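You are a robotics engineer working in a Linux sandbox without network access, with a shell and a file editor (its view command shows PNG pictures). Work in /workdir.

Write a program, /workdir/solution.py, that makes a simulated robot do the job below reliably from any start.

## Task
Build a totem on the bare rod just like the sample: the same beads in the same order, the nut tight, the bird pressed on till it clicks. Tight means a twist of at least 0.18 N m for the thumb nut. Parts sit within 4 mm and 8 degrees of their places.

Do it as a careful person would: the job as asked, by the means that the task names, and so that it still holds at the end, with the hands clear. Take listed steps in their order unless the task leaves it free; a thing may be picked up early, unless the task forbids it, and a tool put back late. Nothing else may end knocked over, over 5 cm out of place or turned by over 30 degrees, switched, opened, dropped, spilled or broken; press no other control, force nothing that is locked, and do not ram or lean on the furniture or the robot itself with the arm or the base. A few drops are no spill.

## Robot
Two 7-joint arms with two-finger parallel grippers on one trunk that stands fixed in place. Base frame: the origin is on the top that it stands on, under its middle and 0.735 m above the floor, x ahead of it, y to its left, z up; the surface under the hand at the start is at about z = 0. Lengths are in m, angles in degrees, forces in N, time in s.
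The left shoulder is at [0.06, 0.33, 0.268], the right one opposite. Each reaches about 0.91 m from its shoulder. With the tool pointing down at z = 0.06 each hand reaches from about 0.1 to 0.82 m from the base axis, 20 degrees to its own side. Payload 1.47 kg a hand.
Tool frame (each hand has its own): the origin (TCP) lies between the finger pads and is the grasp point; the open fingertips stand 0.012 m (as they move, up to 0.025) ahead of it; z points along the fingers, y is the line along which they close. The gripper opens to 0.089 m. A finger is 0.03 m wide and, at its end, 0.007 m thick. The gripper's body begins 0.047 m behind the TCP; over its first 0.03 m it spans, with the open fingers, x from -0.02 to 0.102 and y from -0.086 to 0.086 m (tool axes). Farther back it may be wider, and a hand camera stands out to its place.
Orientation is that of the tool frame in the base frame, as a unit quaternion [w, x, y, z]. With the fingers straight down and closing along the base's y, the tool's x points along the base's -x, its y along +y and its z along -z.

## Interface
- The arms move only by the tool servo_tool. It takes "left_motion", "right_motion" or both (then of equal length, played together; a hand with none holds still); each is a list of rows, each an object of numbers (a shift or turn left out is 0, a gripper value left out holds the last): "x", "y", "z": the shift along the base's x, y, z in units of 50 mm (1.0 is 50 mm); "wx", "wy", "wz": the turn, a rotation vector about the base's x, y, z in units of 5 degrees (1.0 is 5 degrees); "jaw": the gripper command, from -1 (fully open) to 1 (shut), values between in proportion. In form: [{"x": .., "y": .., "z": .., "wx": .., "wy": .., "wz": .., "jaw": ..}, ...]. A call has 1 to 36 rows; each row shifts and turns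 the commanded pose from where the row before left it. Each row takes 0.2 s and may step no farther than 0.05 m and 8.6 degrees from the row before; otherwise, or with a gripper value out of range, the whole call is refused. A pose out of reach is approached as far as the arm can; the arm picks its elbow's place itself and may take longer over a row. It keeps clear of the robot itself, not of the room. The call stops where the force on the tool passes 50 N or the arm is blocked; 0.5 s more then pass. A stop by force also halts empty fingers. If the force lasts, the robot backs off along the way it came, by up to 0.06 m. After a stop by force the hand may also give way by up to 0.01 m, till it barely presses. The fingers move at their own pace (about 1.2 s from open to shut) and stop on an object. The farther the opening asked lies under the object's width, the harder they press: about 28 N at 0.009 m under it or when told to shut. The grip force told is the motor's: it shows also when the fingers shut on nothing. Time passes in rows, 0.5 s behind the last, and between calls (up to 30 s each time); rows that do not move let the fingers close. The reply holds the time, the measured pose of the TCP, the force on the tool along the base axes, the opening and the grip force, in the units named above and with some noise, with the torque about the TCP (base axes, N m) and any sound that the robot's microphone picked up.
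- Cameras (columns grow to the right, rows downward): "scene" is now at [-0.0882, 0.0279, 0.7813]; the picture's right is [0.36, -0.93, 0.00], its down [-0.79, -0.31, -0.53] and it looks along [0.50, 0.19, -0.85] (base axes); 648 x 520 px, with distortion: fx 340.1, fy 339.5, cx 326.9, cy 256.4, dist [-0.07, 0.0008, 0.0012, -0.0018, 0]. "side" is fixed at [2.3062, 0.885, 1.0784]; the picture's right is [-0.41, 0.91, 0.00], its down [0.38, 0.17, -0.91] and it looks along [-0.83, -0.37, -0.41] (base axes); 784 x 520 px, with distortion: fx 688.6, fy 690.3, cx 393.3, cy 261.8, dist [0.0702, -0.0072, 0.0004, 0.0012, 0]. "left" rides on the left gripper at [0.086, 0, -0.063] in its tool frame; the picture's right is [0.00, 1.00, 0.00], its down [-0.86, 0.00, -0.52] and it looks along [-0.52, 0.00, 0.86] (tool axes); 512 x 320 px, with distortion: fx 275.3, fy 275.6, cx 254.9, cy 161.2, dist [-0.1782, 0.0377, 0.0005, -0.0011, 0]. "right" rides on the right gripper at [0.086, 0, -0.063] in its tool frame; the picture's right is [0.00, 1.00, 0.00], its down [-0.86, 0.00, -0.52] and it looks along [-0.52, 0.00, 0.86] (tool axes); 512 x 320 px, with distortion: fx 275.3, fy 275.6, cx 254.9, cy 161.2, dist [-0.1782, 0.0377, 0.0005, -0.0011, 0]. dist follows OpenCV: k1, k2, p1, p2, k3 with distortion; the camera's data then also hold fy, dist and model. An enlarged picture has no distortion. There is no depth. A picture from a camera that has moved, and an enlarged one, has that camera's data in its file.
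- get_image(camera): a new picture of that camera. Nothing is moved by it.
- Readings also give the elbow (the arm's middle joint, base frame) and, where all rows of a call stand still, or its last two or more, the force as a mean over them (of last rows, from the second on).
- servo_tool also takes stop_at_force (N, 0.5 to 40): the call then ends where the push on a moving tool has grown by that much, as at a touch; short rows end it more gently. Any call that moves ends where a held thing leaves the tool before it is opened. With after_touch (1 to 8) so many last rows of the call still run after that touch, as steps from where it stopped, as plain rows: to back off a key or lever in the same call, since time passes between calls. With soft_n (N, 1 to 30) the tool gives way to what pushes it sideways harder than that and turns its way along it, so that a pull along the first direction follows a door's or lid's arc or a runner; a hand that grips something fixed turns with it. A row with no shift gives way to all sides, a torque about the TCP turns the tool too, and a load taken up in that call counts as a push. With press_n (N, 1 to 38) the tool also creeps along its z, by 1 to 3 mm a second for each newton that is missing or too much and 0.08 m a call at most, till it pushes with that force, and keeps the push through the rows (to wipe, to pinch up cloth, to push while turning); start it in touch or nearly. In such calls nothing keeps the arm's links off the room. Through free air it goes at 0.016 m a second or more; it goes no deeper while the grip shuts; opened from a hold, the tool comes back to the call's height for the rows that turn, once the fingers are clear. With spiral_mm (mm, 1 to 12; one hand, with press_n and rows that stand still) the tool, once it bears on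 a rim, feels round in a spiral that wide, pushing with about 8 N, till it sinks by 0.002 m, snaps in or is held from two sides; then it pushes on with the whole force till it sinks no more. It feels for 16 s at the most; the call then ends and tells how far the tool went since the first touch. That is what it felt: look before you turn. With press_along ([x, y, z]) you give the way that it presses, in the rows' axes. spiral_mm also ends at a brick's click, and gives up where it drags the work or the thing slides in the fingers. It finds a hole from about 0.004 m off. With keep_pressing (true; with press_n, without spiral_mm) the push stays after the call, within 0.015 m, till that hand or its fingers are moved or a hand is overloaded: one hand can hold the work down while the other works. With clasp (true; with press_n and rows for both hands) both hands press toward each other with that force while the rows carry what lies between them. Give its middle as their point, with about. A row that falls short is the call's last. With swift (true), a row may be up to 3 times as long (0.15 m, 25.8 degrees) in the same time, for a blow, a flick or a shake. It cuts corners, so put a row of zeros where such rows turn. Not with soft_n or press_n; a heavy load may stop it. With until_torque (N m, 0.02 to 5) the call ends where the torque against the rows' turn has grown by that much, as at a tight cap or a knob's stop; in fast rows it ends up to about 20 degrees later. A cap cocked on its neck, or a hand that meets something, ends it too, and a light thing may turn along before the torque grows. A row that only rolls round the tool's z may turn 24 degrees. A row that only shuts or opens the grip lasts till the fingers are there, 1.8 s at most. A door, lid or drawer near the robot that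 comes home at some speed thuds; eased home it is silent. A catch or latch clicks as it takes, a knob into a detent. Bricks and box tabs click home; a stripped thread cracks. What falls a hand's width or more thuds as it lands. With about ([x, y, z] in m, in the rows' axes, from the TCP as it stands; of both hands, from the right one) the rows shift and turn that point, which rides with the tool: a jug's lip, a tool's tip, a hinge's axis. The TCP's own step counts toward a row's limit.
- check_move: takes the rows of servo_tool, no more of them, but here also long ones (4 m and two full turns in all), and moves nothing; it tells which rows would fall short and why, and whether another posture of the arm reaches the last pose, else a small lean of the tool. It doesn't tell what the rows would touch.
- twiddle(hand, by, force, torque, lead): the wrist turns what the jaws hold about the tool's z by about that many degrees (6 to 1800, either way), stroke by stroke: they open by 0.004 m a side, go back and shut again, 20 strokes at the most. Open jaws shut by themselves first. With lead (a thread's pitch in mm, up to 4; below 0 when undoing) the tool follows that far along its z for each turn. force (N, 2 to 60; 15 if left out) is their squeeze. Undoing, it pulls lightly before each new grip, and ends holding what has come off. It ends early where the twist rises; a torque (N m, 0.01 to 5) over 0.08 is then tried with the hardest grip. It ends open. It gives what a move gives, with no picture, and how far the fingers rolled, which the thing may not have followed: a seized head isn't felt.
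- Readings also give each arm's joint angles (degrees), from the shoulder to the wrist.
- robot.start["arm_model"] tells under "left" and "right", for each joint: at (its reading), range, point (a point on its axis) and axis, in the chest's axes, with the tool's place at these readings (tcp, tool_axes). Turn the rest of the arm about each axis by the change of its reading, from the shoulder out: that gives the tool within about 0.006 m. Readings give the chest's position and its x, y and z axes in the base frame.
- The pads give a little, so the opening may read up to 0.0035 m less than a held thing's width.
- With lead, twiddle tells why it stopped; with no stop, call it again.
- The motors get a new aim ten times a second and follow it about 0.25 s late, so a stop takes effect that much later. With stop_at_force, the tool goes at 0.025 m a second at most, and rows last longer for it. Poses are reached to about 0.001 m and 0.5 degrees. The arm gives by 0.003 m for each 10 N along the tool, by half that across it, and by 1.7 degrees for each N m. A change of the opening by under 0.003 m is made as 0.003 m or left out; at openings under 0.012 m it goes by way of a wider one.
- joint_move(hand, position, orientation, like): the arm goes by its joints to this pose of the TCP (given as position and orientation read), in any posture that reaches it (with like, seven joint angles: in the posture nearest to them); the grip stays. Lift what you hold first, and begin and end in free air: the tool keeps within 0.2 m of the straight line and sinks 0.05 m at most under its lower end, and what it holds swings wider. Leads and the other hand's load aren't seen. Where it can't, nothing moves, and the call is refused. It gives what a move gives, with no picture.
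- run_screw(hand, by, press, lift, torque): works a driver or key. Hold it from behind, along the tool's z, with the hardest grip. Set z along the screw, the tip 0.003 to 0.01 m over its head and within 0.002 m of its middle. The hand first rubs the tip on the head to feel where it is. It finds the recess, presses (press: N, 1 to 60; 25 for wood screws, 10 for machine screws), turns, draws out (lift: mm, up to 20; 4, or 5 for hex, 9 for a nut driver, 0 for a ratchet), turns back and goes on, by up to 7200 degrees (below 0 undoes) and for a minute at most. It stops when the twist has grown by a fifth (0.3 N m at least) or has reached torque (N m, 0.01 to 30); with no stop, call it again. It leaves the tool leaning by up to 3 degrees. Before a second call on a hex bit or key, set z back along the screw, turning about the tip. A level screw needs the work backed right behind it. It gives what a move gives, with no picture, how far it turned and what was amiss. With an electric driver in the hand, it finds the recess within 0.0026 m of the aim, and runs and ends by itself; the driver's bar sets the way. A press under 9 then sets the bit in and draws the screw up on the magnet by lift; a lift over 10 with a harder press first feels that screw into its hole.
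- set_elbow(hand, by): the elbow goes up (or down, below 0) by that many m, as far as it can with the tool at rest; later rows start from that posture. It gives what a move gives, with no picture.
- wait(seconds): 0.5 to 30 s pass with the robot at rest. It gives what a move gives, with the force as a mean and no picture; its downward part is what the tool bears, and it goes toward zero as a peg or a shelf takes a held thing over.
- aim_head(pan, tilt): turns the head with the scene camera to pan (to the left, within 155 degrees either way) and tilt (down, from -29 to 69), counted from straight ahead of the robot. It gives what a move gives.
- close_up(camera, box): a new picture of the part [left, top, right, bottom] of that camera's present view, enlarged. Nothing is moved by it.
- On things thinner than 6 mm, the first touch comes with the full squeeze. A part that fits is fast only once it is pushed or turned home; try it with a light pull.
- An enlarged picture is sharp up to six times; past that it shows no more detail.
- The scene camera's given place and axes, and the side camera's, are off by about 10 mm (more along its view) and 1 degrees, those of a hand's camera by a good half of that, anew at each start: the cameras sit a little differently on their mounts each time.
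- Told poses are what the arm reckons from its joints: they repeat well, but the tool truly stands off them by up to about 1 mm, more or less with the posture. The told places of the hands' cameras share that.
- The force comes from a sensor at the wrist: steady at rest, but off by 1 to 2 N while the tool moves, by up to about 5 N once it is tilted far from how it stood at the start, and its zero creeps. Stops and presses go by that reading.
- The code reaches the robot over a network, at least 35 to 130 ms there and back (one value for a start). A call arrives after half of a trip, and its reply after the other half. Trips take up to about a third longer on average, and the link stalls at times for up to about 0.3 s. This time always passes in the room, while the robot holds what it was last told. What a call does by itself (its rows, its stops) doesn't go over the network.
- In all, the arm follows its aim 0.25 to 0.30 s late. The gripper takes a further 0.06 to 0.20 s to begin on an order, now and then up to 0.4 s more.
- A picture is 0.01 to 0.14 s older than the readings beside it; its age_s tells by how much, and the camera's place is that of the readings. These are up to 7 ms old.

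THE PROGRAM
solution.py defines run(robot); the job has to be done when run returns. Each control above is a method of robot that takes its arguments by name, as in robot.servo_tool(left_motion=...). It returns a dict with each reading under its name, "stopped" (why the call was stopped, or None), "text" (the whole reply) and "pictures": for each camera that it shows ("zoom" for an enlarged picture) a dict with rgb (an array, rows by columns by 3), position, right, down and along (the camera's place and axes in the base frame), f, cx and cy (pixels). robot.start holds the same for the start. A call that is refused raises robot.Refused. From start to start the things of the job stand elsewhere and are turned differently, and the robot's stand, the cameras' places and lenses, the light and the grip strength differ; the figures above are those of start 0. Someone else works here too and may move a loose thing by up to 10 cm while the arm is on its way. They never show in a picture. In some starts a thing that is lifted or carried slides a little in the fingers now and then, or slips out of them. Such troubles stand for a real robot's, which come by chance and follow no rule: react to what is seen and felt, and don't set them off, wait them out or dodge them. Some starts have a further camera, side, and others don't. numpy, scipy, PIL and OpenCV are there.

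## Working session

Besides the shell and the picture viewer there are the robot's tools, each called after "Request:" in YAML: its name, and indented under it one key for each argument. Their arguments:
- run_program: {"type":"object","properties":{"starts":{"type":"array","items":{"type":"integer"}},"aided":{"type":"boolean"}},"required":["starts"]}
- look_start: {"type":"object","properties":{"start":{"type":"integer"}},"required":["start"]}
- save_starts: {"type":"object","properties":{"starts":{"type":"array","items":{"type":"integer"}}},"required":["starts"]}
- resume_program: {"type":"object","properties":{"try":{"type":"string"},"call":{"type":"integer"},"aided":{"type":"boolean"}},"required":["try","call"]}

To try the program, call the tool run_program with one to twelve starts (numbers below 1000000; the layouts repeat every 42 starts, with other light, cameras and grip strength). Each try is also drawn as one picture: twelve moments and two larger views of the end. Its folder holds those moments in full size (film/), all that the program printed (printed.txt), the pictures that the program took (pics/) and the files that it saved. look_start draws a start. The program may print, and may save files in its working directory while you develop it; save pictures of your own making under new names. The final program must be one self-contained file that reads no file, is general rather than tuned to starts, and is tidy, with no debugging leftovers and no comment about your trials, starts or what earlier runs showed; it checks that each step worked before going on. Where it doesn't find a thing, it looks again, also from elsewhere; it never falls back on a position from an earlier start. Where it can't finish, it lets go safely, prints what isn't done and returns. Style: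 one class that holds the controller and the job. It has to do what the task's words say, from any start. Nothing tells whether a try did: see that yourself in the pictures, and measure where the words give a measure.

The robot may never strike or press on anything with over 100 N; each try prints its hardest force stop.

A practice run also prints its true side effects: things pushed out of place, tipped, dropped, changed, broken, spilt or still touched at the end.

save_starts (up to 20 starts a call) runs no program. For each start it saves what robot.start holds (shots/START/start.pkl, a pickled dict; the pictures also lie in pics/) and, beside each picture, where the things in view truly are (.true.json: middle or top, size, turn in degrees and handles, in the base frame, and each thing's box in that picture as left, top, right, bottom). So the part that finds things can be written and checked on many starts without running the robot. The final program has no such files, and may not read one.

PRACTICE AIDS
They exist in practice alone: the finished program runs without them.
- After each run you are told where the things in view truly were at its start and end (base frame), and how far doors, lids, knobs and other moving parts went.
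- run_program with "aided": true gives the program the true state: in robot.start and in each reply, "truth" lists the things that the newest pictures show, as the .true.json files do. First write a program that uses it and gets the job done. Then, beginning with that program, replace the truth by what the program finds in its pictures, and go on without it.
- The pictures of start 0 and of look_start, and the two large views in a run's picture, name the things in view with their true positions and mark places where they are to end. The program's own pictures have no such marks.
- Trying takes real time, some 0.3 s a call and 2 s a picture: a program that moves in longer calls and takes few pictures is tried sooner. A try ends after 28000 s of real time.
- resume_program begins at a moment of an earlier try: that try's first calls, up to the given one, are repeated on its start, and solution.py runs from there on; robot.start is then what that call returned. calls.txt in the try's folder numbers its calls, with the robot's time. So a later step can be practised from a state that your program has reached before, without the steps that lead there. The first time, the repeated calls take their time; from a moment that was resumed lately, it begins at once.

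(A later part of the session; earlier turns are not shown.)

```bash
cd /workdir/dev; cat parts/50_job.py | tail -n +331; cat parts/90_run.py
```

```text
        self.shift(hand, by, spin, about=(self.pose(hand)[1] @ self.grip_point(self.held[hand])).tolist())

    def ease(self, hand, free):
        """Follows the rod's push and twist on a threaded bead, as against the free readings, till the bead runs loose."""
        for _ in range(4):
            heading = np.cross(self.pose(hand)[1][:, 1], self.UP)
            push, cant = (self.force(hand) - free.force) * [1, 1, 0], (self.torque(hand) - free.torque) @ heading
            if np.linalg.norm(push) > 1.8 or abs(cant) > free.doubt:
                self.swivel(hand, heading * np.radians(np.clip(10 * cant, -1.3, 1.3)), 0.0003 * push.clip(-5, 5))

    def slide(self, hand, height, free):
        """Slides a threaded bead till its middle is at this height."""
        for force in (4, 5, 6, 8, 10, 12, 15, 18):
            self.ease(hand, free)
            gap = self.carried(hand).position[2] - height
            if abs(gap) < 0.003 or not self.holds(hand):
                return
            if self.shift(hand, -gap * self.UP, step=0.005, stop_at_force=force, soft_n=2):
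                return

    def swing(self, hand, R, free):
        """Swings the hand to the given axes about a bead on the rod's tip, so that the bead turns between the fingers."""
        load, spin = self.held[hand], self.spin(self.pose(hand)[1], R)
        if np.linalg.norm(spin) > 0.1:
            self.slide(hand, self.ROD_TOP - load.kind.height / 2 - 0.004, free)
            pivot, upright = self.grip_point(load), self.carried(hand).axes
            # The sensor's zero shifts as the hand tilts.
            free.doubt = 0.2
            slack = 0.07 * spin / np.linalg.norm(spin)
            for part in ((spin + slack) / 2, (spin + slack) / 2, -slack):
                self.ease(hand, free)
                self.swivel(hand, part)
            load.axes = self.pose(hand)[1].T @ upright
            load.position = pivot - load.axes @ load.kind.grip

    def thread(self, hand):
        """Puts the load on the rod, as far down as it goes without force or as the hand can take it."""
        for _ in range(5):
            load = self.held[hand]
            poses, cost = self.threadings(load)
            choice = self.go(hand, poses, cost, opening=self.opening(hand) + 0.014, load=load, work="stand")
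            self.require(choice is not None, "this hand cannot bring it to the rod")
            _, beside, over, _, _, (p, R), _ = [(p[choice], R[choice]) for p, R in poses]
            views = [self.look(hand)]
            self.require(self.move(hand, *beside), "the move over the rod was stopped")
            views.append(self.look(hand))
            if self.load_slid(hand, views[-1]):
                continue
            tip = self.rod_tip(views)
            if tip is None:
                self.require(self.find_towers(views) or self.find_towers(list(self.overviews(hand))), "the stand is gone")
                continue
            self.require(self.move(hand, *over), "the move over the rod was stopped")
            free = Record(force=self.force(hand), torque=self.torque(hand), doubt=0.07)
            if not self.slip_on(hand, tip):
                continue
            height = (p + R @ load.position)[2]
            self.swing(hand, R, free)
            if load.kind.name in self.ONE_WAY_UP and self.carried(hand).axes[2, 2] < 0:
                self.slide(hand, self.ROD_TOP + load.kind.height / 2 + 0.02, free)
                continue
            if load.kind.name in self.FASTENERS:
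                self.shift(hand, (height - self.carried(hand).position[2]) * self.UP, step=0.002, stop_at_force=4)
            else:
                self.slide(hand, height, free)
            return
        raise RuntimeError("it does not go on the rod")

    def mount(self, name):
        """Gets a thing onto the rod, with a new attempt after each setback."""
        for _ in range(10):
            try:
                if name not in self.things:
                    self.search(name, self.astray)
                if name in self.threaded:
                    return
                hand = self.fetch(name)
                self.thread(hand)
                if name == "bird":
                    self.grip(hand, 0)
                    self.press(hand, 0.014, 22)
                self.astray = self.things["stand"].position
                self.let_go(hand, self.opening(hand) + 0.014)
                if self.on_rod(name, self.look(hand)):
                    return
            except (RuntimeError, self.robot.Refused) as trouble:
                print(f"The {name}: {trouble}.")
                self.free_hands()
        raise RuntimeError(f"the {name} is not on the rod")

    # ------------------------------------------------------------------ nut and bird

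    def come_down(self, place, yaws, roll, opening):
        """Brings a hand with the fingers down to a place on the rod, with room to roll clockwise there. Gives the hand."""
        p = np.tile(place, (len(yaws), 1))
        poses = [(p + 0.06 * self.UP, self.facing(yaws))] + [(p, self.facing(yaws - roll * share)) for share in (0, 0.5, 1)]
        for care, hand in product(self.CARES, self.HANDS):
            self.grip(self.use(hand), opening)
            if self.go(hand, poses, 0 * yaws, cares=[care], work="stand") is not None:
                self.move(hand, place, stop_at_force=4)
                return hand
        raise RuntimeError("no hand reaches the top of the rod")

    def tighten(self):
        """Spins the nut down with the fingertips till it is tight.

        The elbow swings as the wrist rolls, so the hand rolls back after each stroke and stays in the room planned for it.
        """
        seat = self.things["stand"].position + (self.stack_top() + 0.012) * self.UP
        hand = self.come_down(seat + self.NUT_TRAVEL * self.UP, np.arange(0, 360, 20.0), self.STROKE, 0.046)
        axes, tight = self.pose(hand)[1], False
        for _ in range(50):
            if not tight and self.pose(hand)[0][2] > seat[2] - 0.006:
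                self.move(hand, self.pose(hand)[0], axes)
                reply = self.command("twiddle", hand=hand, by=self.STROKE, force=15, torque=0.26, lead=1.25)
                tight = "torque asked" in (reply["stopped"] or "")
        home = self.pose(hand)[0][2] < seat[2] + 0.003
        self.let_go(hand, 0.05)
        self.require(tight and home, "the nut is not tight")

    def press(self, hand, travel, force):
        """Presses down in small steps till the bird clicks, by this much and with this force at the most."""
        self.snapped, unloaded = False, self.force(hand)[2]
        for _ in range(int(travel / 0.001)):
            if not self.snapped and self.force(hand)[2] - unloaded < force:
                self.shift(hand, -0.001 * self.UP)

    def press_bird(self):
        """Presses on the bird's back with shut fingertips, if it has not clicked yet."""
        for force in (30, 40):
            if not self.snapped:
                beak = self.topmost.axes[:, 0]
                back = self.things["stand"].position - 0.003 * beak + (self.BIRD_FOOT + 0.037 + self.fingertip(0)) * self.UP
                yaws = np.degrees(np.arctan2(beak[1], beak[0])) + np.array([90, -90, 75, -75, 105, -105])
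                hand = self.come_down(back + 0.013 * self.UP, yaws, 0, 0)
                self.press(hand, 0.03, force)
                self.shift(hand, 0.08 * self.UP)
        self.require(self.snapped, "the bird did not click")

    def work(self):
        try:
            self.survey()
            for name in self.read_sample():
                self.mount(name)
            self.mount("nut")
            self.tighten()
            self.mount("bird")
            self.press_bird()
        except (RuntimeError, LookupError, self.robot.Refused) as trouble:
            print(f"The totem is not done: {trouble}. On the rod: {', '.join(self.threaded) or 'nothing'}.")
        for hand in self.HANDS:
            try:
                self.park(hand)
            except (RuntimeError, self.robot.Refused) as trouble:
                print(f"The {hand} arm is not parked: {trouble}.")


def run(robot):
    TotemBuilder(robot).work()
```

```bash
cd /workdir/dev; cat parts/35_shapes.py parts/40_sight.py
```

```text
    # ------------------------------------------------------------------ shapes

    @staticmethod
    def lathe(outline, sides=32):
        """Points on the body that an outline of (radius, height) sweeps around z."""
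        angle = np.linspace(0, 2 * np.pi, sides, endpoint=False)
        return np.vstack([np.c_[r * np.cos(angle), r * np.sin(angle), np.full(sides, z)] for r, z in outline])

    def catalogue(self):
        """Each kind of thing as a union of convex point clouds, with z along its hole or rod.

        ends are the circles (radius, height) that close the hole or the rod. Loose things are centred on their middle,
        and grip is the point between the fingers that hold them.
        """
        def loose(name, colour, parts, hole, ends=(-1, 1), grip=(0, 0, 0)):
            height = np.ptp(np.vstack(parts)[:, 2]) / 1000
            parts = [part / 1000 - [0, 0, height / 2] for part in parts]
            cloud = np.vstack(parts)
            return Record(name=name, colours=[list(self.COLOURS).index(word) for word in colour.split()], parts=parts,
                          ends=[(hole, end * height / 2) for end in ends], cloud=cloud, heart=np.zeros(3),
                          grip=np.array(grip), height=height, reach=np.hypot(*cloud.T[:2]).max(),
                          width=2 * np.abs(cloud[:, 0] - grip[0]).max())

        kinds = []
        for name, (colour, outline) in self.TURNED.items():
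            if name not in self.ONE_WAY_UP:
                outline += tuple((r, 2 * outline[-1][1] - z) for r, z in outline[-2::-1])
            hole, grip = 0.0042 if name == "nut" else 0.00475, {"nut": 0.003, "bell": -0.01}.get(name, 0)
            kinds.append(loose(name, colour, [self.lathe(outline)], hole, grip=(0, 0, grip)))
        kinds.append(loose("slim nut", "yellow", [self.lathe(self.SLIM_NUT)], 0.0042))
        ball = self.lathe([(np.sin(a), np.cos(a)) for a in np.linspace(0, np.pi, 13)], 24)
        tail = np.array([(-19.6, 5.6, 26.3), (-16.2, 5.6, 31.3), (-33, 7, 38.5), (-32.2, 7, 39.7)])
        kinds.append(loose("bird", "pink", [
            self.lathe(((10, 0), (10, 9.8), (7.8, 17))), ball * (19.8, 11.8, 12) @ self.turn("y", 9.6) + (-0.9, 0, 25.3),
            ball * 8.2 + (15, 0, 39.5), np.vstack([tail, tail * (1, -1, 1)])], 0.004, ends=(-1,), grip=(-0.002, 0, 0.012)))
        corners = np.array([(x, y, z) for x in (-1, 1) for y in (-1, 1) for z in (-1, 1)])
        half = np.array([self.BASE_SIDE, self.BASE_SIDE, self.BASE_TOP]) / 2
        block = np.vstack([corners * (half - 0.0027 * (1 - face)) + [0, 0, half[2]] for face in np.eye(3)])
        rod = self.lathe([(0.0039, self.BASE_TOP), (0.0037, self.ROD_TOP - 0.0007), (0.0032, self.ROD_TOP)], 16)
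        tip = [(0.0032, self.ROD_TOP)]
        for name, parts, ends in (("sample", [block], []), ("stand", [block, rod], tip), ("rod", [rod], tip)):
            kinds.append(Record(name=name, colours=[self.GREY], parts=parts, ends=ends, heart=self.BASE_TOP * self.UP))
        return {kind.name: kind for kind in kinds}

    # ------------------------------------------------------------------ pictures

    def colour_gap(self, rgb, colour):
        """How far the hue and saturation of each pixel are from the colour with this number."""
        log = np.log(rgb + 6)
        near, far = (complex(*end) for end in list(self.COLOURS.values())[colour])
        along = (log[..., 0] - log[..., 1] + 1j * (log[..., 2] - log[..., 1]) - near) / (far - near)
        return np.abs(along - along.real.clip(0, 1)) * abs(far - near)

    def develop(self, hand, picture):
        """A hand camera's picture, freed of distortion and colour cast, with a colour label for each pixel (-1: none)."""
        lens = np.array([[picture["f"], 0, picture["cx"]], [0, picture["fy"], picture["cy"]], [0, 0, 1]])
        size = (np.array(picture["rgb"].shape[1::-1]) * 1.2).astype(int)
        pinhole = np.array([[picture["f"], 0, size[0] / 2], [0, picture["f"], size[1] / 2], [0, 0, 1]])
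        maps = cv2.initUndistortRectifyMap(lens, np.array(picture["dist"]), None, pinhole, size.tolist(), cv2.CV_32FC1)
        rgb = cv2.remap(picture["rgb"], *maps, cv2.INTER_CUBIC, borderMode=cv2.BORDER_REPLICATE).astype(np.float32)
        rgb = cv2.GaussianBlur(rgb, (0, 0), 0.6)
        inside = cv2.erode(cv2.remap(np.ones(picture["rgb"].shape[:2], np.uint8), *maps, cv2.INTER_NEAREST), None) > 0
        if hand not in self.balance:
            wood = rgb[inside & (np.abs(np.log((rgb + 6) / (rgb[..., 1:2] + 6) / self.WOOD_TINT)) < 0.13).all(axis=2)]
            tint = np.median(np.vstack([(wood + 6) / (wood[:, 1:2] + 6), self.WOOD_TINT]), axis=0)
            self.balance[hand] = (self.WOOD_TINT / tint).astype(np.float32)
        rgb *= self.balance[hand]
        label = np.where(inside, np.argmin([self.colour_gap(rgb, colour) for colour in range(len(self.COLOURS))], axis=0), -1)
        axes = Rotation.from_matrix(np.transpose([picture[key] for key in ("right", "down", "along")])).as_matrix()
        robot, loads = [self.balls_along(self.MAST)], {}
        for arm in self.HANDS:
            centres, radii, link = self.body(arm, self.joints(arm)[None])
            robot.append(np.c_[centres[0], radii][(link != 6) | (arm != hand)])
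            if self.held[arm]:
                loads[self.held[arm].kind.name] = np.r_[self.carried(arm).position, self.held[arm].kind.reach]
        return Record(hand=hand, rgb=rgb, label=label.astype(np.int8), f=picture["f"], centre=size / 2,
                      position=np.array(picture["position"]), axes=axes, robot=np.vstack(robot), loads=loads)

    def look(self, hand):
        return self.develop(hand, self.robot.get_image(camera=hand)["pictures"][hand])

    def camera(self, view):
        """The camera's place and axes, corrected for how it sits on its mount."""
        mount = self.mounts[view.hand]
        return view.position + view.axes @ mount[:3], view.axes @ cv2.Rodrigues(mount[3:])[0]

    def project(self, view, points):
        origin, axes = self.camera(view)
        local = (points - origin) @ axes
        return view.centre + view.f * local[..., :2] / np.maximum(local[..., 2:], 0.01)

    def ground(self, view, pixel, height):
        """The point at this height that a pixel shows."""
        origin, axes = self.camera(view)
        ray = axes @ np.r_[(pixel - view.centre) / view.f, 1]
        return origin + ray * (origin[2] - height) / max(-ray[2], 0.01)

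    def labels(self, view, points):
        """The colour label that the picture has at each point, -1 where it is outside."""
        u, v = np.moveaxis(np.round(self.project(view, points)).astype(int), -1, 0)
        rows, columns = view.label.shape
        return np.where((u >= 0) & (u < columns) & (v >= 0) & (v < rows), view.label[v % rows, u % columns], -1)

    @staticmethod
    def hidden(origin, points, balls):
        """Which points cannot be seen from the origin for the balls."""
        rays, centres = points - origin, balls[:, :3] - origin
        length = np.linalg.norm(rays, axis=1, keepdims=True)
        along = rays / length @ centres.T
        nearest = along.clip(0, length)
        return ((centres ** 2).sum(axis=1) - nearest * (2 * along - nearest) < balls[:, 3] ** 2).any(axis=1)

    def visible(self, view, points, name=None):
        """Which points of the named thing are in the picture, and not behind the robot, its load or a tower."""
        origin = self.camera(view)[0]
        balls = [view.robot] + [ball for load, ball in view.loads.items() if load != name]
        seen = (self.labels(view, points) >= 0) & ~self.hidden(origin, points, np.vstack(balls))
        for tower, top in (("sample", self.TOTEM_TOP), ("stand", self.stack_top())):
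            if tower not in self.things:
                continue
            foot, axes = self.things[tower].position, self.things[tower].axes
            if tower != name:
                box = np.array([[-1, -1, 0], [1, 1, 1]]) * [self.BASE_SIDE / 2, self.BASE_SIDE / 2, self.BASE_TOP - 0.002]
                crossings = (box - (origin - foot) @ axes)[:, None] / ((points - origin) @ axes + 1e-12)
                seen &= crossings.min(axis=0).max(axis=1) > crossings.max(axis=0).min(axis=1).clip(max=1)
            if top > self.BASE_TOP:
                beads = self.balls_along([(foot + [0, 0, self.BASE_TOP + 0.02], foot + [0, 0, top - 0.01], 0.028)])
                beads[beads[:, 2] > self.ROD_TOP, 3] = 0.042
                seen &= (points[:, 2] > top) | ~self.hidden(origin, points, beads)
        return seen

    # ------------------------------------------------------------------ fitting shapes to pictures

    def outline(self, view, thing):
        """Visible points on a thing's silhouette and on the rim of its hole, their normals in the picture, and which are the rim's."""
        kind, origin = thing.kind, self.camera(view)[0]
        slim = kind.name == "nut" and (origin - thing.position) @ thing.axes[:, 2] > 0.03
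        clouds = [thing.position + part @ thing.axes.T for part in (self.kinds["slim nut"] if slim else kind).parts]
        solids = len(clouds)
        for radius, height in kind.ends:
            toward = (origin - thing.position) @ thing.axes - [0, 0, height]
            if toward[2] * np.sign(height) > 0.25 * np.linalg.norm(toward):
                clouds.append(thing.position + self.lathe([(radius, height)]) @ thing.axes.T)
        rings = []
        for cloud in clouds:
            pixels = self.project(view, cloud)
            order = cv2.convexHull(pixels.astype(np.float32), returnPoints=False).ravel()
            order = np.r_[order, order[0]]
            sides = np.diff(pixels[order], axis=0)
            lengths = np.linalg.norm(sides, axis=1) + 1e-9
            rings.append((cloud[order], pixels[order[:-1]], sides[:, ::-1] * [1, -1] / lengths[:, None], lengths))
        found = []
        for index, (corners, _, normals, lengths) in enumerate(rings):
            run = np.r_[0, np.cumsum(lengths)]
            at = np.linspace(0, run[-1], int(np.clip(run[-1] / 2, 12, 160)), endpoint=False)
            side = np.searchsorted(run, at, "right") - 1
            share = ((at - run[side]) / lengths[side])[:, None]
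            depth = np.linalg.norm(corners - origin, axis=1, keepdims=True)
            share = share * depth[side] / (share * depth[side] + (1 - share) * depth[side + 1])
            points = corners[side] + share * (corners[side + 1] - corners[side])
            pixels, free = self.project(view, points), np.ones(len(at), bool)
            for other, (_, starts, outward, _) in enumerate(rings[:solids]):
                if index != other and index < solids:
                    free &= (pixels @ outward.T - (starts * outward).sum(axis=1)).max(axis=1) > 1.5
            found.append((points[free], normals[side][free], np.full(free.sum(), index >= solids)))
        points, normals, rim = map(np.concatenate, zip(*found))
        seen = self.visible(view, points, kind.name)
        return points[seen], normals[seen], rim[seen]

    def edges(self, view, thing, span):
        """Searches across the expected outline, span pixels either way, for the thing's edges in the picture."""
        points, normals, rim = self.outline(view, thing)
        if len(points) < 6:
            return None
        steps = np.arange(-span - 2.5, span + 2.6, 0.5)
        across = (self.project(view, points)[:, None] + steps[:, None] * normals[:, None]).astype(np.float32)
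        rgb = cv2.remap(view.rgb, across, None, cv2.INTER_LINEAR, borderMode=cv2.BORDER_REPLICATE)
        gap = np.min([self.colour_gap(rgb, colour) for colour in thing.kind.colours], axis=0)
        gap[rim] = 0.3 * np.log(rgb[rim].sum(axis=2) + 20)
        change = np.linalg.norm(rgb[:, 6:-4] - rgb[:, 4:-6], axis=2)
        agreement = ((gap[:, 10:] + gap[:, 8:-2] - gap[:, :-10] - gap[:, 2:-8]) / 0.25).clip(0.15, 1)
        if thing.kind.name in ("stand", "rod"):
            agreement[points[:, 2] > 2 * self.BASE_TOP] = 1
        steps = steps[5:-5]
        best = np.argmax(change * agreement * np.exp(-0.5 * (steps / span) ** 2), axis=1).clip(1, len(steps) - 2)
        rows = np.arange(len(points))
        low, peak, high = (change[rows, best + k] for k in (-1, 0, 1))
        offset = steps[best] + (0.25 * (high - low) / np.maximum(2 * peak - low - high, 1e-6)).clip(-0.5, 0.5)
        contrast = np.linalg.norm(rgb[rows, best + 8] - rgb[rows, best + 2], axis=1) / (rgb[rows, best + 5].mean(axis=1) + 20)
        weight = (contrast / 0.18).clip(0, 1) * np.sqrt(agreement[rows, best])
        return Record(points=points, normals=normals, rim=rim, offset=offset, weight=weight)

    def adjust(self, things, views, spans, mounts=False):
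        """Shifts and turns the things, and on request the cameras' mounts, till their outlines meet the pictures' edges.

        A thing's leeway tells how far it may be off, and spans how many pixels each round searches.
        """
        count = len(things)
        mount_leeway = self.MOUNTED if mounts else np.full(6, 1e-9)
        stiffness = np.diag(np.concatenate([thing.leeway for thing in things] + [mount_leeway] * 2) ** -2.0)
        moved = np.r_[np.zeros(6 * count), *(self.mounts[hand] * mounts for hand in self.HANDS)]
        for span in spans:
            rows, offsets, weights = [], [], []
            for view in views:
                origin, axes = self.camera(view)
                column = 6 * (count + self.HANDS.index(view.hand))
                for index, thing in enumerate(things):
                    edge = self.edges(view, thing, span)
                    if edge:
                        local = (edge.points - origin) @ axes
                        pull = np.c_[edge.normals, -(edge.normals * local[:, :2]).sum(axis=1) / local[:, 2]] * view.f / local[:, 2:]
                        row = np.zeros((len(local), len(moved)))
                        row[:, 6 * index:6 * index + 6] = np.c_[pull @ axes.T, np.cross(edge.points - thing.position, pull @ axes.T)]
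                        row[:, column:column + 6] = -np.c_[pull, np.cross(local, pull)]
                        # Blur makes a whole outline look a little wider or narrower, so its size counts for little.
                        mean = 0.93 * np.outer(~edge.rim, edge.weight * ~edge.rim) / (edge.weight @ ~edge.rim + 1e-6)
                        rows.append(row - mean @ row)
                        offsets.append(edge.offset - mean @ edge.offset)
                        weights.append(edge.weight)
            if not rows:
                return
            J, offset, weight = map(np.concatenate, (rows, offsets, weights))
            step = np.zeros(len(moved))
            for scale in (span, span / 2, span / 4, span / 4):
                trusted = J.T * weight / (1 + ((offset - J @ step) / scale) ** 2) ** 2
                step = np.linalg.solve(trusted @ J + stiffness, trusted @ offset - stiffness @ moved)
            moved += step
            for thing, change in zip(things, step.reshape(-1, 6)):
                thing.position = thing.position + change[:3]
                thing.axes = cv2.Rodrigues(change[3:])[0] @ thing.axes
            if mounts:
                self.mounts = dict(zip(self.HANDS, moved[-12:].reshape(2, 6).copy()))

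    def match(self, thing, views, blur=1.2):
        """How well the pictures bear out a thing's outline, colour and open hole, from 0 to 1; 0 if they do not show it."""
        outline, hole = [0] * 5, [0.3] * 2
        for view in views:
            within = blur * max(1, 0.0009 * view.f / np.linalg.norm(thing.position - view.position))
            edge = self.edges(view, thing, 2 * within)
            if edge and (~edge.rim).sum() > 8:
                met = edge.weight / (1 + (edge.offset / within) ** 4)
                inner = 0.7 * edge.points + 0.3 * (thing.position + thing.kind.heart @ thing.axes.T)
                coloured = np.isin(self.labels(view, inner[~edge.rim]), thing.kind.colours).mean()
                outline += list(met[~edge.rim] * min(1, 0.3 + coloured + (thing.kind.name == "rod")))
                hole += list(met[edge.rim])
        outline, hole = np.mean(outline), np.mean(hole)
        if thing.kind.name not in self.TURNED or thing.leeway is self.THREADED:
            return 0.9 * outline
        # Between the fingers, the hole may be outside the picture and the flanks in shadow.
        if np.linalg.norm(thing.position - views[-1].position) < 0.135:
            return (2 * outline + hole) / 3
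        return outline * (0.2 + 0.8 * hole)

    def best_fit(self, guesses, views, keep=3, spans=(6, 4, 2.5, 2, 2)):
        """Fits the most promising of the guesses at a thing's pose. Gives the best one, with its match as score."""
        if len(guesses) > keep:
            guesses = sorted(guesses, key=lambda guess: -self.match(guess, views, blur=3))[:keep]
        for guess in guesses:
            self.adjust([guess], views, spans)
            guess.score = self.match(guess, views)
        return max(guesses, key=lambda guess: guess.score)

    # ------------------------------------------------------------------ finding things

    def grey_blocks(self, views):
        """The things on the table that look most like a totem's base."""
        cell = 0.005
        x, y = np.meshgrid(np.arange(0, 0.95, cell), np.arange(-0.5, 0.85, cell), indexing="ij")
        grid = np.c_[x.ravel(), y.ravel(), np.full(x.size, self.BASE_TOP)]
        seen = np.array([self.visible(view, grid) for view in views])
        grey = np.array([self.labels(view, grid) == self.GREY for view in views]) & seen
        seen, grey = (votes.sum(axis=0).reshape(x.shape).astype(np.float32) for votes in (seen, grey))
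        radius = np.hypot(*np.mgrid[-26:27, -26:27]) * cell

        def share(patch):
            patch = (patch / patch.sum()).astype(np.float32)
            return cv2.filter2D(grey, -1, patch) / (cv2.filter2D(seen, -1, patch) + 0.05)

        response = (share(radius < 0.06) - share((radius > 0.095) & (radius < 0.13))).ravel()
        blocks = []
        while response.max() > 0.25 and len(blocks) < 8:
            foot, greyness = grid[response.argmax()] * [1, 1, 0], response.max()
            response[np.linalg.norm(grid[:, :2] - foot[:2], axis=1) < 0.11] = 0
            guesses = [self.thing("sample", foot, self.turn("z", yaw)) for yaw in range(0, 90, 15)]
            for guess in guesses:
                self.adjust([guess], views, (12, 8))
            blocks.append(self.best_fit(guesses, views))
            blocks[-1].greyness = greyness
        return [block for block in blocks if block.score > self.FAIR_MATCH and self.on_table(block.position)]

    def colourful(self, block, views):
        """The share of the height above a block at which the pictures show colour."""
        shares = []
        for shift in np.mgrid[-1:2, -1:2, :1].reshape(3, -1).T * 0.012:
            rod = block.position + shift + np.outer(np.arange(0.07, 0.32, 0.005), self.UP)
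            labels = np.concatenate([self.labels(view, rod)[self.visible(view, rod)] for view in views])
            shares.append((labels > self.GREY).sum() / (len(labels) + 5))
        return max(shares)

    def find_towers(self, views):
        """Notes where the stand is, and the sample if that is not known yet. True if both are known then."""
        blocks = self.grey_blocks(views)
        if "sample" not in self.things:
            evidence = [block.score * self.colourful(block, views) for block in blocks]
            if max(evidence, default=0) < 0.5 / len(views) ** 0.6:
                return False
            self.things["sample"] = blocks[np.argmax(evidence)]
        stands = [self.best_fit([self.thing("stand", block.position, block.axes)], views) for block in blocks
                  if block.greyness > 0.7 and np.linalg.norm(block.position - self.things["sample"].position) > 0.1]
        stand = max(stands, key=lambda stand: stand.score, default=None)
        if stand is None or stand.score < 0.37:
            return False
        self.things["stand"] = stand
        return True

    def spots(self, views, kind):
        """Patches of a kind's colour and about its size over the table, as (view, pixel), the largest of each place."""
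        found = []
        for view in views:
            mask = view.label == kind.colours[0]
            if kind.colours[0] == self.GREY:
                mask &= view.rgb[..., 2] > 1.15 * np.median(view.rgb[view.label == self.WOOD, 2])
            mask = cv2.morphologyEx(mask.astype(np.uint8), cv2.MORPH_OPEN, np.ones((3, 3), np.uint8))
            _, _, stats, middles = cv2.connectedComponentsWithStats(mask)
            for area, pixel in zip(stats[1:, cv2.CC_STAT_AREA], middles[1:]):
                point = self.ground(view, pixel, 0.016)
                full = np.pi * (view.f * kind.reach / ((point - view.position) @ view.axes[:, 2])) ** 2
                if 0.15 < area / full < 2.5 and self.visible(view, point[None])[0] and self.lies_on_table(view, pixel):
                    found.append((area, point, view, pixel))
        spots = []
        for _, point, view, pixel in sorted(found, key=lambda spot: -spot[0]):
            if all(np.linalg.norm(point - spot[0]) > 0.006 for spot in spots):
                spots.append((point, view, pixel))
        return [spot[1:] for spot in spots]

    @staticmethod
    def on_table(point):
        return -0.1 < point[0] < 0.92 and -0.5 < point[1] < 0.8

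    def lies_on_table(self, view, pixel):
        """Whether what a pixel shows has the table's wood around it, or the stand's base under it."""
        point = self.ground(view, pixel, 0.016)
        ring = point + self.lathe([(0.04, -0.016), (0.055, -0.016)])
        around = self.labels(view, ring)[self.visible(view, ring)]
        on_base = self.support(self.ground(view, pixel, self.BASE_TOP + 0.016)) > 0
        return on_base or self.on_table(point) and (around == self.WOOD).sum() > 0.3 * len(around)

    def rest_poses(self, name, tumbled):
        """The ways in which a thing lies as laid out, or may lie after a fall: tilt, axes at all headings, leeway, handicap."""
        poses = [(83, 8.5, 0), (83, 171.5, 0)] if name == "bird" else [(0, 0, 0)]
        poses += [(tilt, 90, 0.1) for tilt in self.TUMBLED.get(name, ()) if tumbled]
        for tilt, roll, handicap in poses:
            yaws = np.arange(0, 360, 20 if name == "bird" or tilt % 180 else 360)
            leeway = self.LEANING if handicap and tilt % 180 else self.RESTING
            yield tilt, self.turn("z", yaws) @ self.turn("x", tilt) @ self.turn("z", roll), leeway, handicap

    def support(self, point):
        """The height of what lies under a point: the stand's base or the table."""
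        stand = self.things["stand"]
        return self.BASE_TOP * (np.abs((point - stand.position) @ stand.axes)[:2].max() < self.BASE_SIDE / 2)

    def identify(self, names, views, tumbled=False):
        """Looks for the named loose things in the pictures and notes their poses. Gives the names of those not found."""
        fits = []
        for name in names:
            kind = self.kinds[name]
            for (view, pixel), (tilt, turns, leeway, handicap) in product(self.spots(views, kind), self.rest_poses(name, tumbled)):
                for level in {0, self.support(self.ground(view, pixel, self.BASE_TOP + 0.016)) * tumbled}:
                    place = self.ground(view, pixel, level - (kind.cloud @ turns[0, 2]).min())
                    if self.taken(place, names) or self.support(place) != level:
                        continue
                    fit = self.best_fit([self.thing(name, place, axes, leeway) for axes in turns], views, 4, (10, 6, 4, 2.5, 2))
                    if fit.score > self.GOOD_MATCH and abs(np.degrees(np.arccos(fit.axes[2, 2].clip(-1, 1))) - tilt) < 16:
                        fits.append((handicap - fit.score, fit))
        missing = list(names)
        for _, fit in sorted(fits, key=lambda ranked: ranked[0]):
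            if fit.kind.name in missing and not self.taken(fit.position, missing):
                self.things[fit.kind.name] = fit
                missing.remove(fit.kind.name)
        return missing

    def taken(self, point, ignored):
        """Whether another known thing is at this place."""
        return any(np.linalg.norm((point - thing.position)[:2]) < 0.02 for name, thing in self.things.items() if name not in ignored)

    def read_totem(self, tower, view):
        """The names of the beads on a tower's rod, from the bottom up: the stack that best explains a side view."""
        foot, origin = self.things[tower].position, self.camera(view)[0]

        def agreement(stack):
            painted = np.full(view.label.shape, -2, np.int8)
            for kind, middle in sorted(stack, key=lambda bead: -np.linalg.norm(bead[1] - origin)):
                hull = cv2.convexHull(np.round(16 * self.project(view, middle + kind.cloud)).astype(np.int32))
                cv2.fillConvexPoly(painted, hull, kind.colours[0], shift=4)
            return np.count_nonzero(painted == view.label), np.count_nonzero(painted >= 0)

        def grown(stack, level):
            right, painted = agreement(stack)
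            best = right - 0.4 * painted, [kind.name for kind, _ in stack]
            for kind in [self.kinds[name] for name in self.TURNED if name not in best[1] + ["nut"]]:
                bead = kind, foot + (level + kind.height / 2) * self.UP
                if level + kind.height < self.ROD_TOP and np.dot(agreement([bead]), (1, -0.12)) > 0:
                    best = max(best, grown(stack + [bead], level + kind.height))
            return best

        return max(grown([], self.BASE_TOP + error) for error in (-0.004, 0, 0.004))[1]

    def stack_top(self, names=None):
        """The height up to which the named things, or those threaded so far, cover a rod."""
        return self.BASE_TOP + sum(self.kinds[name].height for name in (self.threaded if names is None else names))

    def thing(self, name, position, axes, leeway=RESTING):
        return Record(kind=self.kinds[name], position=position, axes=axes, leeway=leeway)

    def carried(self, hand):
        """What a hand holds, as a thing in the base frame."""
        p, R = self.pose(hand)
        load = self.held[hand]
        return self.thing(load.kind.name, p + R @ load.position, R @ load.axes, self.SLIDING)
```

```bash
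cd /workdir/dev; cat dbg.py r_all.py r_x.py r_drop.py mk.sh sub.py; cat data.py; cat brief.py moved.py
```

```text
import pickle, os, time, traceback
np.set_printoptions(precision=4,suppress=True,linewidth=200)
SHORT={'totem':'stand','thumb':'nut'}
class Dbg(TotemBuilder):
    calls=0; shots=0; verbose=False; saving=True; truth={}
    def __init__(s,robot,resume=None):
        s.logf=open('log.txt','w'); s.cpu=time.process_time()
        if resume:
            s.__dict__.update(pickle.load(open(resume,'rb'))); s.robot=robot; s.kinds=s.catalogue()
            for t in [*s.things.values(),*filter(None,s.held.values())]: t.kind=s.kinds[t.kind.name]
            s.snapped=False
            if 'left_position' in robot.start: s.state=robot.start
        else: super().__init__(robot); s.truth={}; s.learn(robot.start)
    def log(s,*a): print('[%d %.0f]'%(s.calls,s.state['t']),*a,file=s.logf,flush=True)
    def brain(s): 
        d={k:v for k,v in s.__dict__.items() if k not in('robot','logf','cpu')}; d['state']={k:v for k,v in s.state.items() if k!='pictures'}; return d
    def keep(s,name):
        pickle.dump(s.brain(),open(f'{s.calls}_{name}.ckpt','wb')); s.log('==== CKPT',name,'cpu %.0f'%(time.process_time()-s.cpu))
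    def learn(s,r):
        s.truth={**s.truth,**{SHORT.get(t['name'].split()[0],t['name'].split()[0]):t for t in r.get('truth',[])}}
    def true(s,n):
        t=s.truth.get(n)
        if not t: return None
        p=np.array(t['centre'],float)
        if n in('stand','sample'): p[2]=0
        return p
    def err(s,n,p):
        return '' if s.true(n) is None else 'err %s tilt %s'%(((p-s.true(n))*1000).round(1),s.truth[n]['tilt'])
    def command(s,control,**a):
        s.calls+=1
        try: r=super().command(control,**a)
        except s.robot.Refused as e: s.log('REFUSED',control,e); raise
        std=('stopped in row','stops so far','hardest press','t:','left_','right_','chest','head pan','left joints allow','right joints allow','truth','The force is a mean','force mean')
        extra=[l for l in r['text'].split('\n') if not l.startswith(std)]
        h=a.get('hand','right' if 'right_motion' in a else 'left')
        if control=='joint_move' and np.abs(np.subtract(r[h+'_joint angles'],a['like'])).max()>15: s.log('ASTRAY',np.round(a['like']),np.round(r[h+'_joint angles']))
        if s.verbose or extra or r['stopped']: s.log('  ',control[:5],h[0],r[h+'_position'],'F',r[h+'_wrist_force'],'T',r[h+'_ft_torque'],'o',r[h+'_opening'],r[h+'_grasp_force'],(r['stopped'] or '').replace('the force on the tool changed by as much as was asked; the commanded pose now lies on the row\'s line, as far along as the tool got','FORCE'),extra or '')
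        return r
    def look(s,hand):
        s.calls+=1; r=s.robot.get_image(camera=hand); s.learn(r); pic=r['pictures'][hand]
        if s.saving: pickle.dump((pic,s.brain(),hand),open(f'v{s.calls}.pkl','wb'))
        v=s.develop(hand,pic); v.call=s.calls; return v
    def survey(s):
        super().survey(); s.log('survey',' '.join('%s %.2f'%(n[:4],t.score)+('' if s.true(n) is None else '/%.0f'%(1000*np.linalg.norm((t.position-s.true(n))[:2]))) for n,t in s.things.items()),'MISSING',set(s.kinds)-set(s.things)-{'rod','slim nut'},[(m[:3]*1000).round(1) for m in s.mounts.values()])
    def read_totem(s,t,v):
        r=super().read_totem(t,v); s.log('read',v.call,' '.join(r)); return r
    def mount(s,n): s.keep(n); return super().mount(n)
    def tighten(s): s.keep('tighten'); return super().tighten()
    def search(s,n,*a):
        s.keep('search'); r=super().search(n,*a); t=s.things.get(n); s.log('FOUND',n,'on rod' if t is None else (t.position,t.axes[:,2],round(t.score,2),s.err(n,t.position))); return r
    def approach(s,n):
        t0=time.process_time(); h=super().approach(n); R=s.pose(h)[1]; s.log('approach',n,h,'tilt %.0f'%np.degrees(np.arcsin(-R[2,0])),'cpu %.0f'%(time.process_time()-t0)); return h
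    def best_fit(s,*a,**k):
        s.fit=super().best_fit(*a,**k); return s.fit
    def confirm(s,n,v,*a):
        r=super().confirm(n,v,*a); 
        if not r or s.fit.score<.55: s.log('  confirm',n,v[-1].call,r,'%.2f'%s.fit.score,s.err(n,s.fit.position))
        return r
    def load_slid(s,h,v):
        w=s.carried(h); 
        try: return super().load_slid(h,v)
        finally: s.log('  load',v.call,'%.2f'%s.fit.score,'slide %.1f'%((s.fit.position-w.position)[2]*1000),'turn %.1f'%np.degrees(np.arccos(min(1,s.fit.axes[:,2]@w.axes[:,2]))),'o',s.opening(h),s.state[h+'_grasp_force'],s.err(w.kind.name,s.carried(h).position))
    def thread(s,h): s.keep('thread'); return super().thread(h)
    def rod_tip(s,v):
        t=super().rod_tip(v); h=v[0].hand; c=s.carried(h); R=s.pose(h)[1]; x=''
        if t is not None and s.true('stand') is not None: x='err %s REL(tool) %s'%(((t-s.true('stand')-[0,0,.288])*1000).round(1),(((t-s.true('stand')-[0,0,.288])-(c.position-s.true(c.kind.name)))@R*1000).round(1))
        s.log('  tip',v[0].call,'%.2f'%s.fit.score,None if t is None else ((t-s.things['stand'].position-[0,0,.288])*1000).round(1),'lean %.0f'%np.degrees(np.arctan2(-R[2,0],-R[2,2])),x); return t
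    def swivel(s,h,w,*a): super().swivel(h,w,*a); s.log('  swivel %.0f'%np.degrees(np.linalg.norm(w)),s.force(h),s.torque(h))
    def let_go(s,h,o):
        if s.held[h]: R=s.pose(h)[1]; s.log('  let go, above seat %.0f'%((s.carried(h).position[2]-s.seat(s.held[h].kind.name))*1000),'lean %.0f'%np.degrees(np.arctan2(-R[2,0],-R[2,2])),'F',s.force(h))
        return super().let_go(h,o)
    def on_rod(s,n,v):
        z=s.seat(n); r=super().on_rod(n,v); s.log('  on_rod',n,v.call,r,'%.2f'%s.fit.score,((s.fit.position-s.things['stand'].position-[0,0,z])*1000).round(1)); return r
    def press_bird(s): s.keep('press'); s.log('snapped',s.snapped); return super().press_bird()
    def lost(s,n,t): s.log('TROUBLE',t); return super().lost(n,t)
    def go(s,h,*a,**k):
        r=super().go(h,*a,**k)
        if r is not None and s.care<1: s.log('TIGHT',k.get('work'),np.degrees(s.joints(h)).round())
        return r
    def options(s,*a,care=1,**k): s.care=care; return super().options(*a,care=care,**k)
    def require(s,c,t):
        if not c: s.log('TROUBLE',t)
        return super().require(c,t)
    def work(s):
        try: super().work()
        finally: s.log('end cpu %.0f'%(time.process_time()-s.cpu))
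    def caught(s,h):
        v=s.verbose; s.verbose=True; r=super().caught(h); s.verbose=v; s.log('  caught',r); return r
    def press(s,h,*a):
        z=s.pose(h)[0][2]; super().press(h,*a); s.log('  pressed %.1f'%((z-s.pose(h)[0][2])*1000),s.force(h),s.snapped)
def run(robot): Dbg(robot).work()
class X(Dbg):
    def command(s,c,**a):
        r=super().command(c,**a); q=s.joints('left'); R=s.pose('left')[1]
        cl=s.clearance('left',q[None],care=0,work='stand')[0]; link=s.body('left',q[None])[2]
        s.log(c[:5],np.degrees(q).round(),'yaw %.0f'%np.degrees(np.arctan2(R[1,1],R[0,1])),'room %.0f link %d'%(1000*cl[link<6].min(),link[cl[link<6].argmin()]),r['left_elbow'])
        if s.calls>550: raise SystemExit
        return r
def run(robot):
    s=X(robot,'/workdir/runs/049_start74/532_tighten.ckpt')
    try: s.tighten()
    except SystemExit: pass
class Drop(Dbg):
    """lets each thing fall once from a tilted hand, to exercise the recovery"""
    gaps=False
    def fetch(s,n):
        h=super().fetch(n)
        if n in s.todo:
            s.todo.remove(n); R=s.pose(h)[1]; a=s.rng.uniform(0,2*np.pi); ang=s.rng.uniform(.5,1.0)
            load=s.held[h]; p=s.pose(h)[0]
            for k in range(12):
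                a+=.5; R2=Rotation.from_rotvec(ang*np.array([np.cos(a),np.sin(a),0])).as_matrix()@R
                path,able=s.follow(h,s.joints(h)[None],p[None]-[0,0,.02],R2[None])
                if able[0] and s.slack(h,path).min()>0 and s.clearance(h,path,load=load).min()>0: s.move(h,p-[0,0,.02],R2); break
            s.grip(h,s.opening(h)+.02); s.log('LAYING',n,k); raise RuntimeError('dropped for the test')
        return h
    def on_rod(s,n,v):
        t=s.truth.get(n)
        if s.gaps and t and np.linalg.norm((t['centre']-s.things['stand'].position)[:2])<.005: s.threaded.append(n); return True
        return super().on_rod(n,v)
    def tighten(s): s.things['stand']; s.log('LAID nut',s.truth['nut']['centre'],s.truth['nut']['tilt']); s.gaps or super().tighten()
    def mount(s,n):
        try: super().mount(n)
        except (RuntimeError,LookupError) as e: s.log('TROUBLE END',e); s.gaps=True; s.threaded.append(n)
def run(robot):
    s=Drop(robot); s.rng=np.random.default_rng(int(robot.start['left_position'][0]*10000)); s.todo='ball saucer melon drum diamond bell berry nut bird'.split(); s.work()
#!/bin/bash
cd /workdir/dev; cat parts/[0-8]*.py "$@" > ../solution.py
import glob
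def sub(a,b,n=1):
    hits=[p for p in sorted(glob.glob('/workdir/dev/parts/*.py')) if a in open(p).read()]
    assert len(hits)==1,(hits,a); s=open(hits[0]).read(); assert n==0 or s.count(a)==1,('many',a); open(hits[0],'w').write(s.replace(a,b))
def method(name,text):
    """replace a whole method (with its decorator)"""
    import re
    for p in sorted(glob.glob('/workdir/dev/parts/*.py')):
        s=open(p).read(); m=re.search(r'(    @staticmethod\n)?    def %s\(.*?\n(?=\n    (@|def |# -)|\Z)'%name,s,re.S)
        if m: open(p,'w').write(s[:m.start()]+text+s[m.end()+(0 if text else 1):]); return
    raise KeyError(name)
import sys,glob,pickle,os,subprocess,time,numpy as np,cv2
from types import SimpleNamespace as Record
np.set_printoptions(precision=4,suppress=True,linewidth=190)
src=''.join(open(f).read() for f in sorted(glob.glob('/workdir/dev/parts/[0-8]*.py')))
open('/tmp/prog.py','w').write(src); sys.path.insert(0,'/tmp')
import prog; TB=prog.TotemBuilder
SHORT={'totem':'stand','thumb':'nut'}
def rundir(run): return sorted(glob.glob(f'/workdir/runs/{run}'))[-1] if not run.startswith('/') else run
def revive(d):
    s=TB.__new__(TB); s.__dict__.update(d); s.kinds=s.catalogue()
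    for t in [*s.things.values(),*filter(None,s.held.values())]: t.kind=s.kinds[t.kind.name]
    return s
def load(run,call):
    pic,d,h=pickle.load(open(f'{rundir(run)}/v{call}.pkl','rb')); s=revive(d); v=s.develop(h,pic); v.call=call; return s,v
def ckpt(run,name): return revive(pickle.load(open(glob.glob(f'{rundir(run)}/{name}*.ckpt')[0],'rb')))
def calls(run): return sorted(int(os.path.basename(f)[1:-4]) for f in glob.glob(f'{rundir(run)}/v*.pkl'))
def draw(s,v,things,span=2,k=3,box=None):
    im=cv2.resize(v.rgb.clip(0,255).astype(np.uint8),None,fx=k,fy=k,interpolation=cv2.INTER_CUBIC)
    for t in things:
        e=s.edges(v,t,span)
        if e is None: continue
        uv=s.project(v,e.points)
        for a,n,o,w in zip(uv,e.normals,e.offset,e.weight):
            cv2.circle(im,tuple(((a+.5)*k*4).astype(int).tolist()),4,(255,255,255),-1,cv2.LINE_AA,2)
            cv2.circle(im,tuple(((a+n*o+.5)*k*4).astype(int).tolist()),4,(255,0,0) if w>.5 else (0,0,255),-1,cv2.LINE_AA,2)
    if box is not None: im=im[max(box[1],0)*k:box[3]*k,max(box[0],0)*k:box[2]*k]
    return im
def crop(s,v,t,r=90,k=3,span=2,at=None):
    u=s.project(v,t.position if at is None else at).astype(int).clip(r,np.array(v.label.shape[::-1])-r)
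    im=draw(s,v,[t],span,k,(u[0]-r,u[1]-r,u[0]+r,u[1]+r)).copy(); cv2.putText(im,str(v.call),(3,16),0,.6,(255,0,0),2); return im
def save(ims,cols=3):
    while len(ims)%cols and len(ims)>cols: ims.append(ims[0]*0)
    cv2.imwrite('/tmp/m.png',np.vstack([np.hstack(ims[i:i+cols]) for i in range(0,len(ims),cols)])[:,:,::-1])
import sys,glob,re,os
for d in sorted(glob.glob(f'/workdir/runs/{sys.argv[1]}_*'),key=lambda d:int(d.split('start')[1])):
    if not os.path.exists(d+'/log.txt'): continue
    L=open(d+'/log.txt').read().split('\n'); print('==',d.split('_')[-1],L[-2][:30])
    for l in L:
        if re.search(r'TROUBLE|ASTRAY|TIGHT|LAID|LAYING|leant|FOUND|REFUSED|left the tool|heard: (?!snap)|snapped False|on_rod \w+ \d+ True 0\.[34]|load \d+ 0\.[0-3]|tip \d+ 0\.[0-3]|out of reach|blocked|passe',l) or ('MISSING' in l and 'set()' not in l): print("  ",re.sub(r'F \[.*?\] T \[.*?\]|; the commanded.*?one','',l)[:170])
"""largest true shift/turn/tilt of the things that must stay put, over all logged pictures of a run"""
from data import *
for d in sorted(glob.glob(f'/workdir/runs/{sys.argv[1]}_*'),key=lambda d:int(d.split('start')[1])):
    first={}; worst={}; last={}
    for c in calls(d):
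        b=pickle.load(open(f'{d}/v{c}.pkl','rb'))[1]
        for n,t in b['truth'].items():
            last[n]=t
            if n in('sample','stand','barrel','cone'):
                f=first.setdefault(n,t); e=(1000*np.linalg.norm(np.subtract(t['centre'],f['centre'])),abs((t['yaw']-f['yaw']+180)%360-180),t['tilt'])
                worst[n]=np.maximum(worst.get(n,0),e)
    leant=sum('leant' in l for l in open(d+'/log.txt'))
    print(d.split('_')[-1],' '.join('%s %.0f/%.0f/%.0f'%(n,*w) for n,w in worst.items()),'leant',leant,'berry',last.get('berry',{}).get('centre'))
```

```bash
cd /workdir/runs; ls -d 050* 049*; cat 050*/log.txt | cut -c1-200 | head -40; cd ../dev; ./mk.sh parts/90_run.py
```

```text
049_start69
049_start70
049_start72
049_start74
050_start74
[532 707] ==== CKPT tighten cpu 0
[533 708] servo [  32.  -62.   -0.  136.   -1.  104. -129.] yaw 110 room 44 link 1 [-0.1371, 0.453, 0.454]
[534 710] joint [ 11. -64.   7. 137.   7. 105. -94.] yaw 160 room 72 link 1 [-0.176, 0.369, 0.445]
[535 711] joint [ -8. -66.  15. 139.  14. 106. -58.] yaw -150 room 53 link 1 [-0.1808, 0.2799, 0.436]
[536 714] servo [ -7. -71.  17. 151.  16.  99. -58.] yaw -150 room 55 link 1 [-0.197, 0.283, 0.4099]
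[537 715] servo [ -7. -71.  17. 150.  16.  99. -58.] yaw -150 room 55 link 1 [-0.197, 0.283, 0.4099]
[538 723]    twidd l [0.2043, 0.2506, 0.2925] F [1.0, 0.3, 0.7] T [-0.05, 0.14, 0.02] o 0.0439 0.1  ['fingers rolled: 100.0', 'strokes: 2']
[538 723] twidd [  44.  -67.   -8.  151.   -7.   95. -120.] yaw 110 room 20 link 1 [-0.115, 0.5082, 0.43]
[539 726] servo [  8. -68.  11. 151.  10.  96. -47.] yaw -149 room 74 link 1 [-0.1919, 0.354, 0.4249]
[540 734]    twidd l [0.2047, 0.2508, 0.2916] F [1.1, 0.4, 0.8] T [-0.04, 0.15, 0.01] o 0.0446 0.1  ['fingers rolled: 100.0', 'strokes: 2']
[540 734] twidd [  51.  -68.  -11.  151.  -11.   96. -114.] yaw 110 room 5 link 1 [-0.09, 0.5341, 0.425]
[541 737] servo [ 15. -67.   7. 152.   6.  95. -41.] yaw -150 room 67 link 1 [-0.1811, 0.39, 0.431]
[542 745]    twidd l [0.2048, 0.2507, 0.2913] F [1.2, 0.3, 0.4] T [-0.04, 0.15, 0.01] o 0.0443 0.1  ['the left upper arm leant on something, up to 7 N', 'fingers rolled: 100.0', 'strokes: 2']
[542 745] twidd [  55.  -69.  -13.  151.  -12.   97. -111.] yaw 110 room -3 link 1 [-0.075, 0.5458, 0.4221]
[543 748]    servo l [0.2049, 0.2504, 0.2913] F [1.5, 0.4, 0.3] T [-0.06, 0.21, 0.0] o 0.0443 0.0  ['the left upper arm leant on something, up to 5 N']
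[543 748] servo [ 19. -66.   5. 152.   5.  95. -39.] yaw -150 room 63 link 1 [-0.1762, 0.406, 0.4331]
[544 756]    twidd l [0.2042, 0.2506, 0.2912] F [1.0, 0.3, 0.4] T [-0.05, 0.13, 0.01] o 0.0418 0.1  ['the left upper arm leant on something, up to 7 N', 'fingers rolled: 100.0', 'strokes: 2']
[544 756] twidd [  57.  -69.  -14.  151.  -13.   97. -110.] yaw 110 room -7 link 1 [-0.0679, 0.5521, 0.4189]
[545 759]    servo l [0.2043, 0.251, 0.2918] F [1.1, 0.3, 0.7] T [-0.04, 0.14, 0.01] o 0.0418 0.0  ['the left upper arm leant on something, up to 5 N']
[545 759] servo [ 20. -66.   4. 152.   4.  95. -37.] yaw -150 room 61 link 1 [-0.1731, 0.413, 0.4339]
[546 766]    twidd l [0.2049, 0.2508, 0.2914] F [1.0, 0.4, 0.5] T [-0.06, 0.13, 0.01] o 0.0436 0.0  ['the left upper arm leant on something, up to 6 N', 'fingers rolled: 100.0', 'strokes: 2']
[546 766] twidd [  57.  -69.  -14.  151.  -13.   97. -109.] yaw 111 room -7 link 1 [-0.068, 0.5519, 0.4202]
[547 770] servo [ 21. -67.   4. 152.   4.  95. -37.] yaw -150 room 61 link 1 [-0.173, 0.414, 0.4329]
[548 778]    twidd l [0.205, 0.2509, 0.2911] F [1.2, 0.2, 0.6] T [-0.04, 0.16, 0.0] o 0.0439 0.1  ['the left upper arm leant on something, up to 5 N', 'fingers rolled: 100.0', 'strokes: 2']
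[548 778] twidd [  58.  -69.  -14.  151.  -14.   97. -109.] yaw 110 room -8 link 1 [-0.067, 0.5531, 0.4189]
[549 781]    servo l [0.205, 0.2505, 0.2908] F [1.2, 0.5, 0.5] T [-0.08, 0.16, 0.0] o 0.0439 0.1  ['the left upper arm leant on something, up to 5 N']
[549 781] servo [ 21. -66.   4. 152.   4.  94. -37.] yaw -150 room 61 link 1 [-0.1729, 0.4151, 0.433]
[550 788]    twidd l [0.2041, 0.2504, 0.2904] F [1.0, 0.7, 0.6] T [-0.09, 0.13, 0.01] o 0.0446 0.0  ['the left upper arm leant on something, up to 6 N', 'fingers rolled: 100.0', 'strokes: 2']
[550 788] twidd [  58.  -70.  -14.  151.  -13.   97. -109.] yaw 110 room -8 link 1 [-0.0672, 0.554, 0.4178]
[551 792] servo [ 21. -66.   4. 152.   4.  94. -37.] yaw -150 room 61 link 1 [-0.1719, 0.4148, 0.4331]
```

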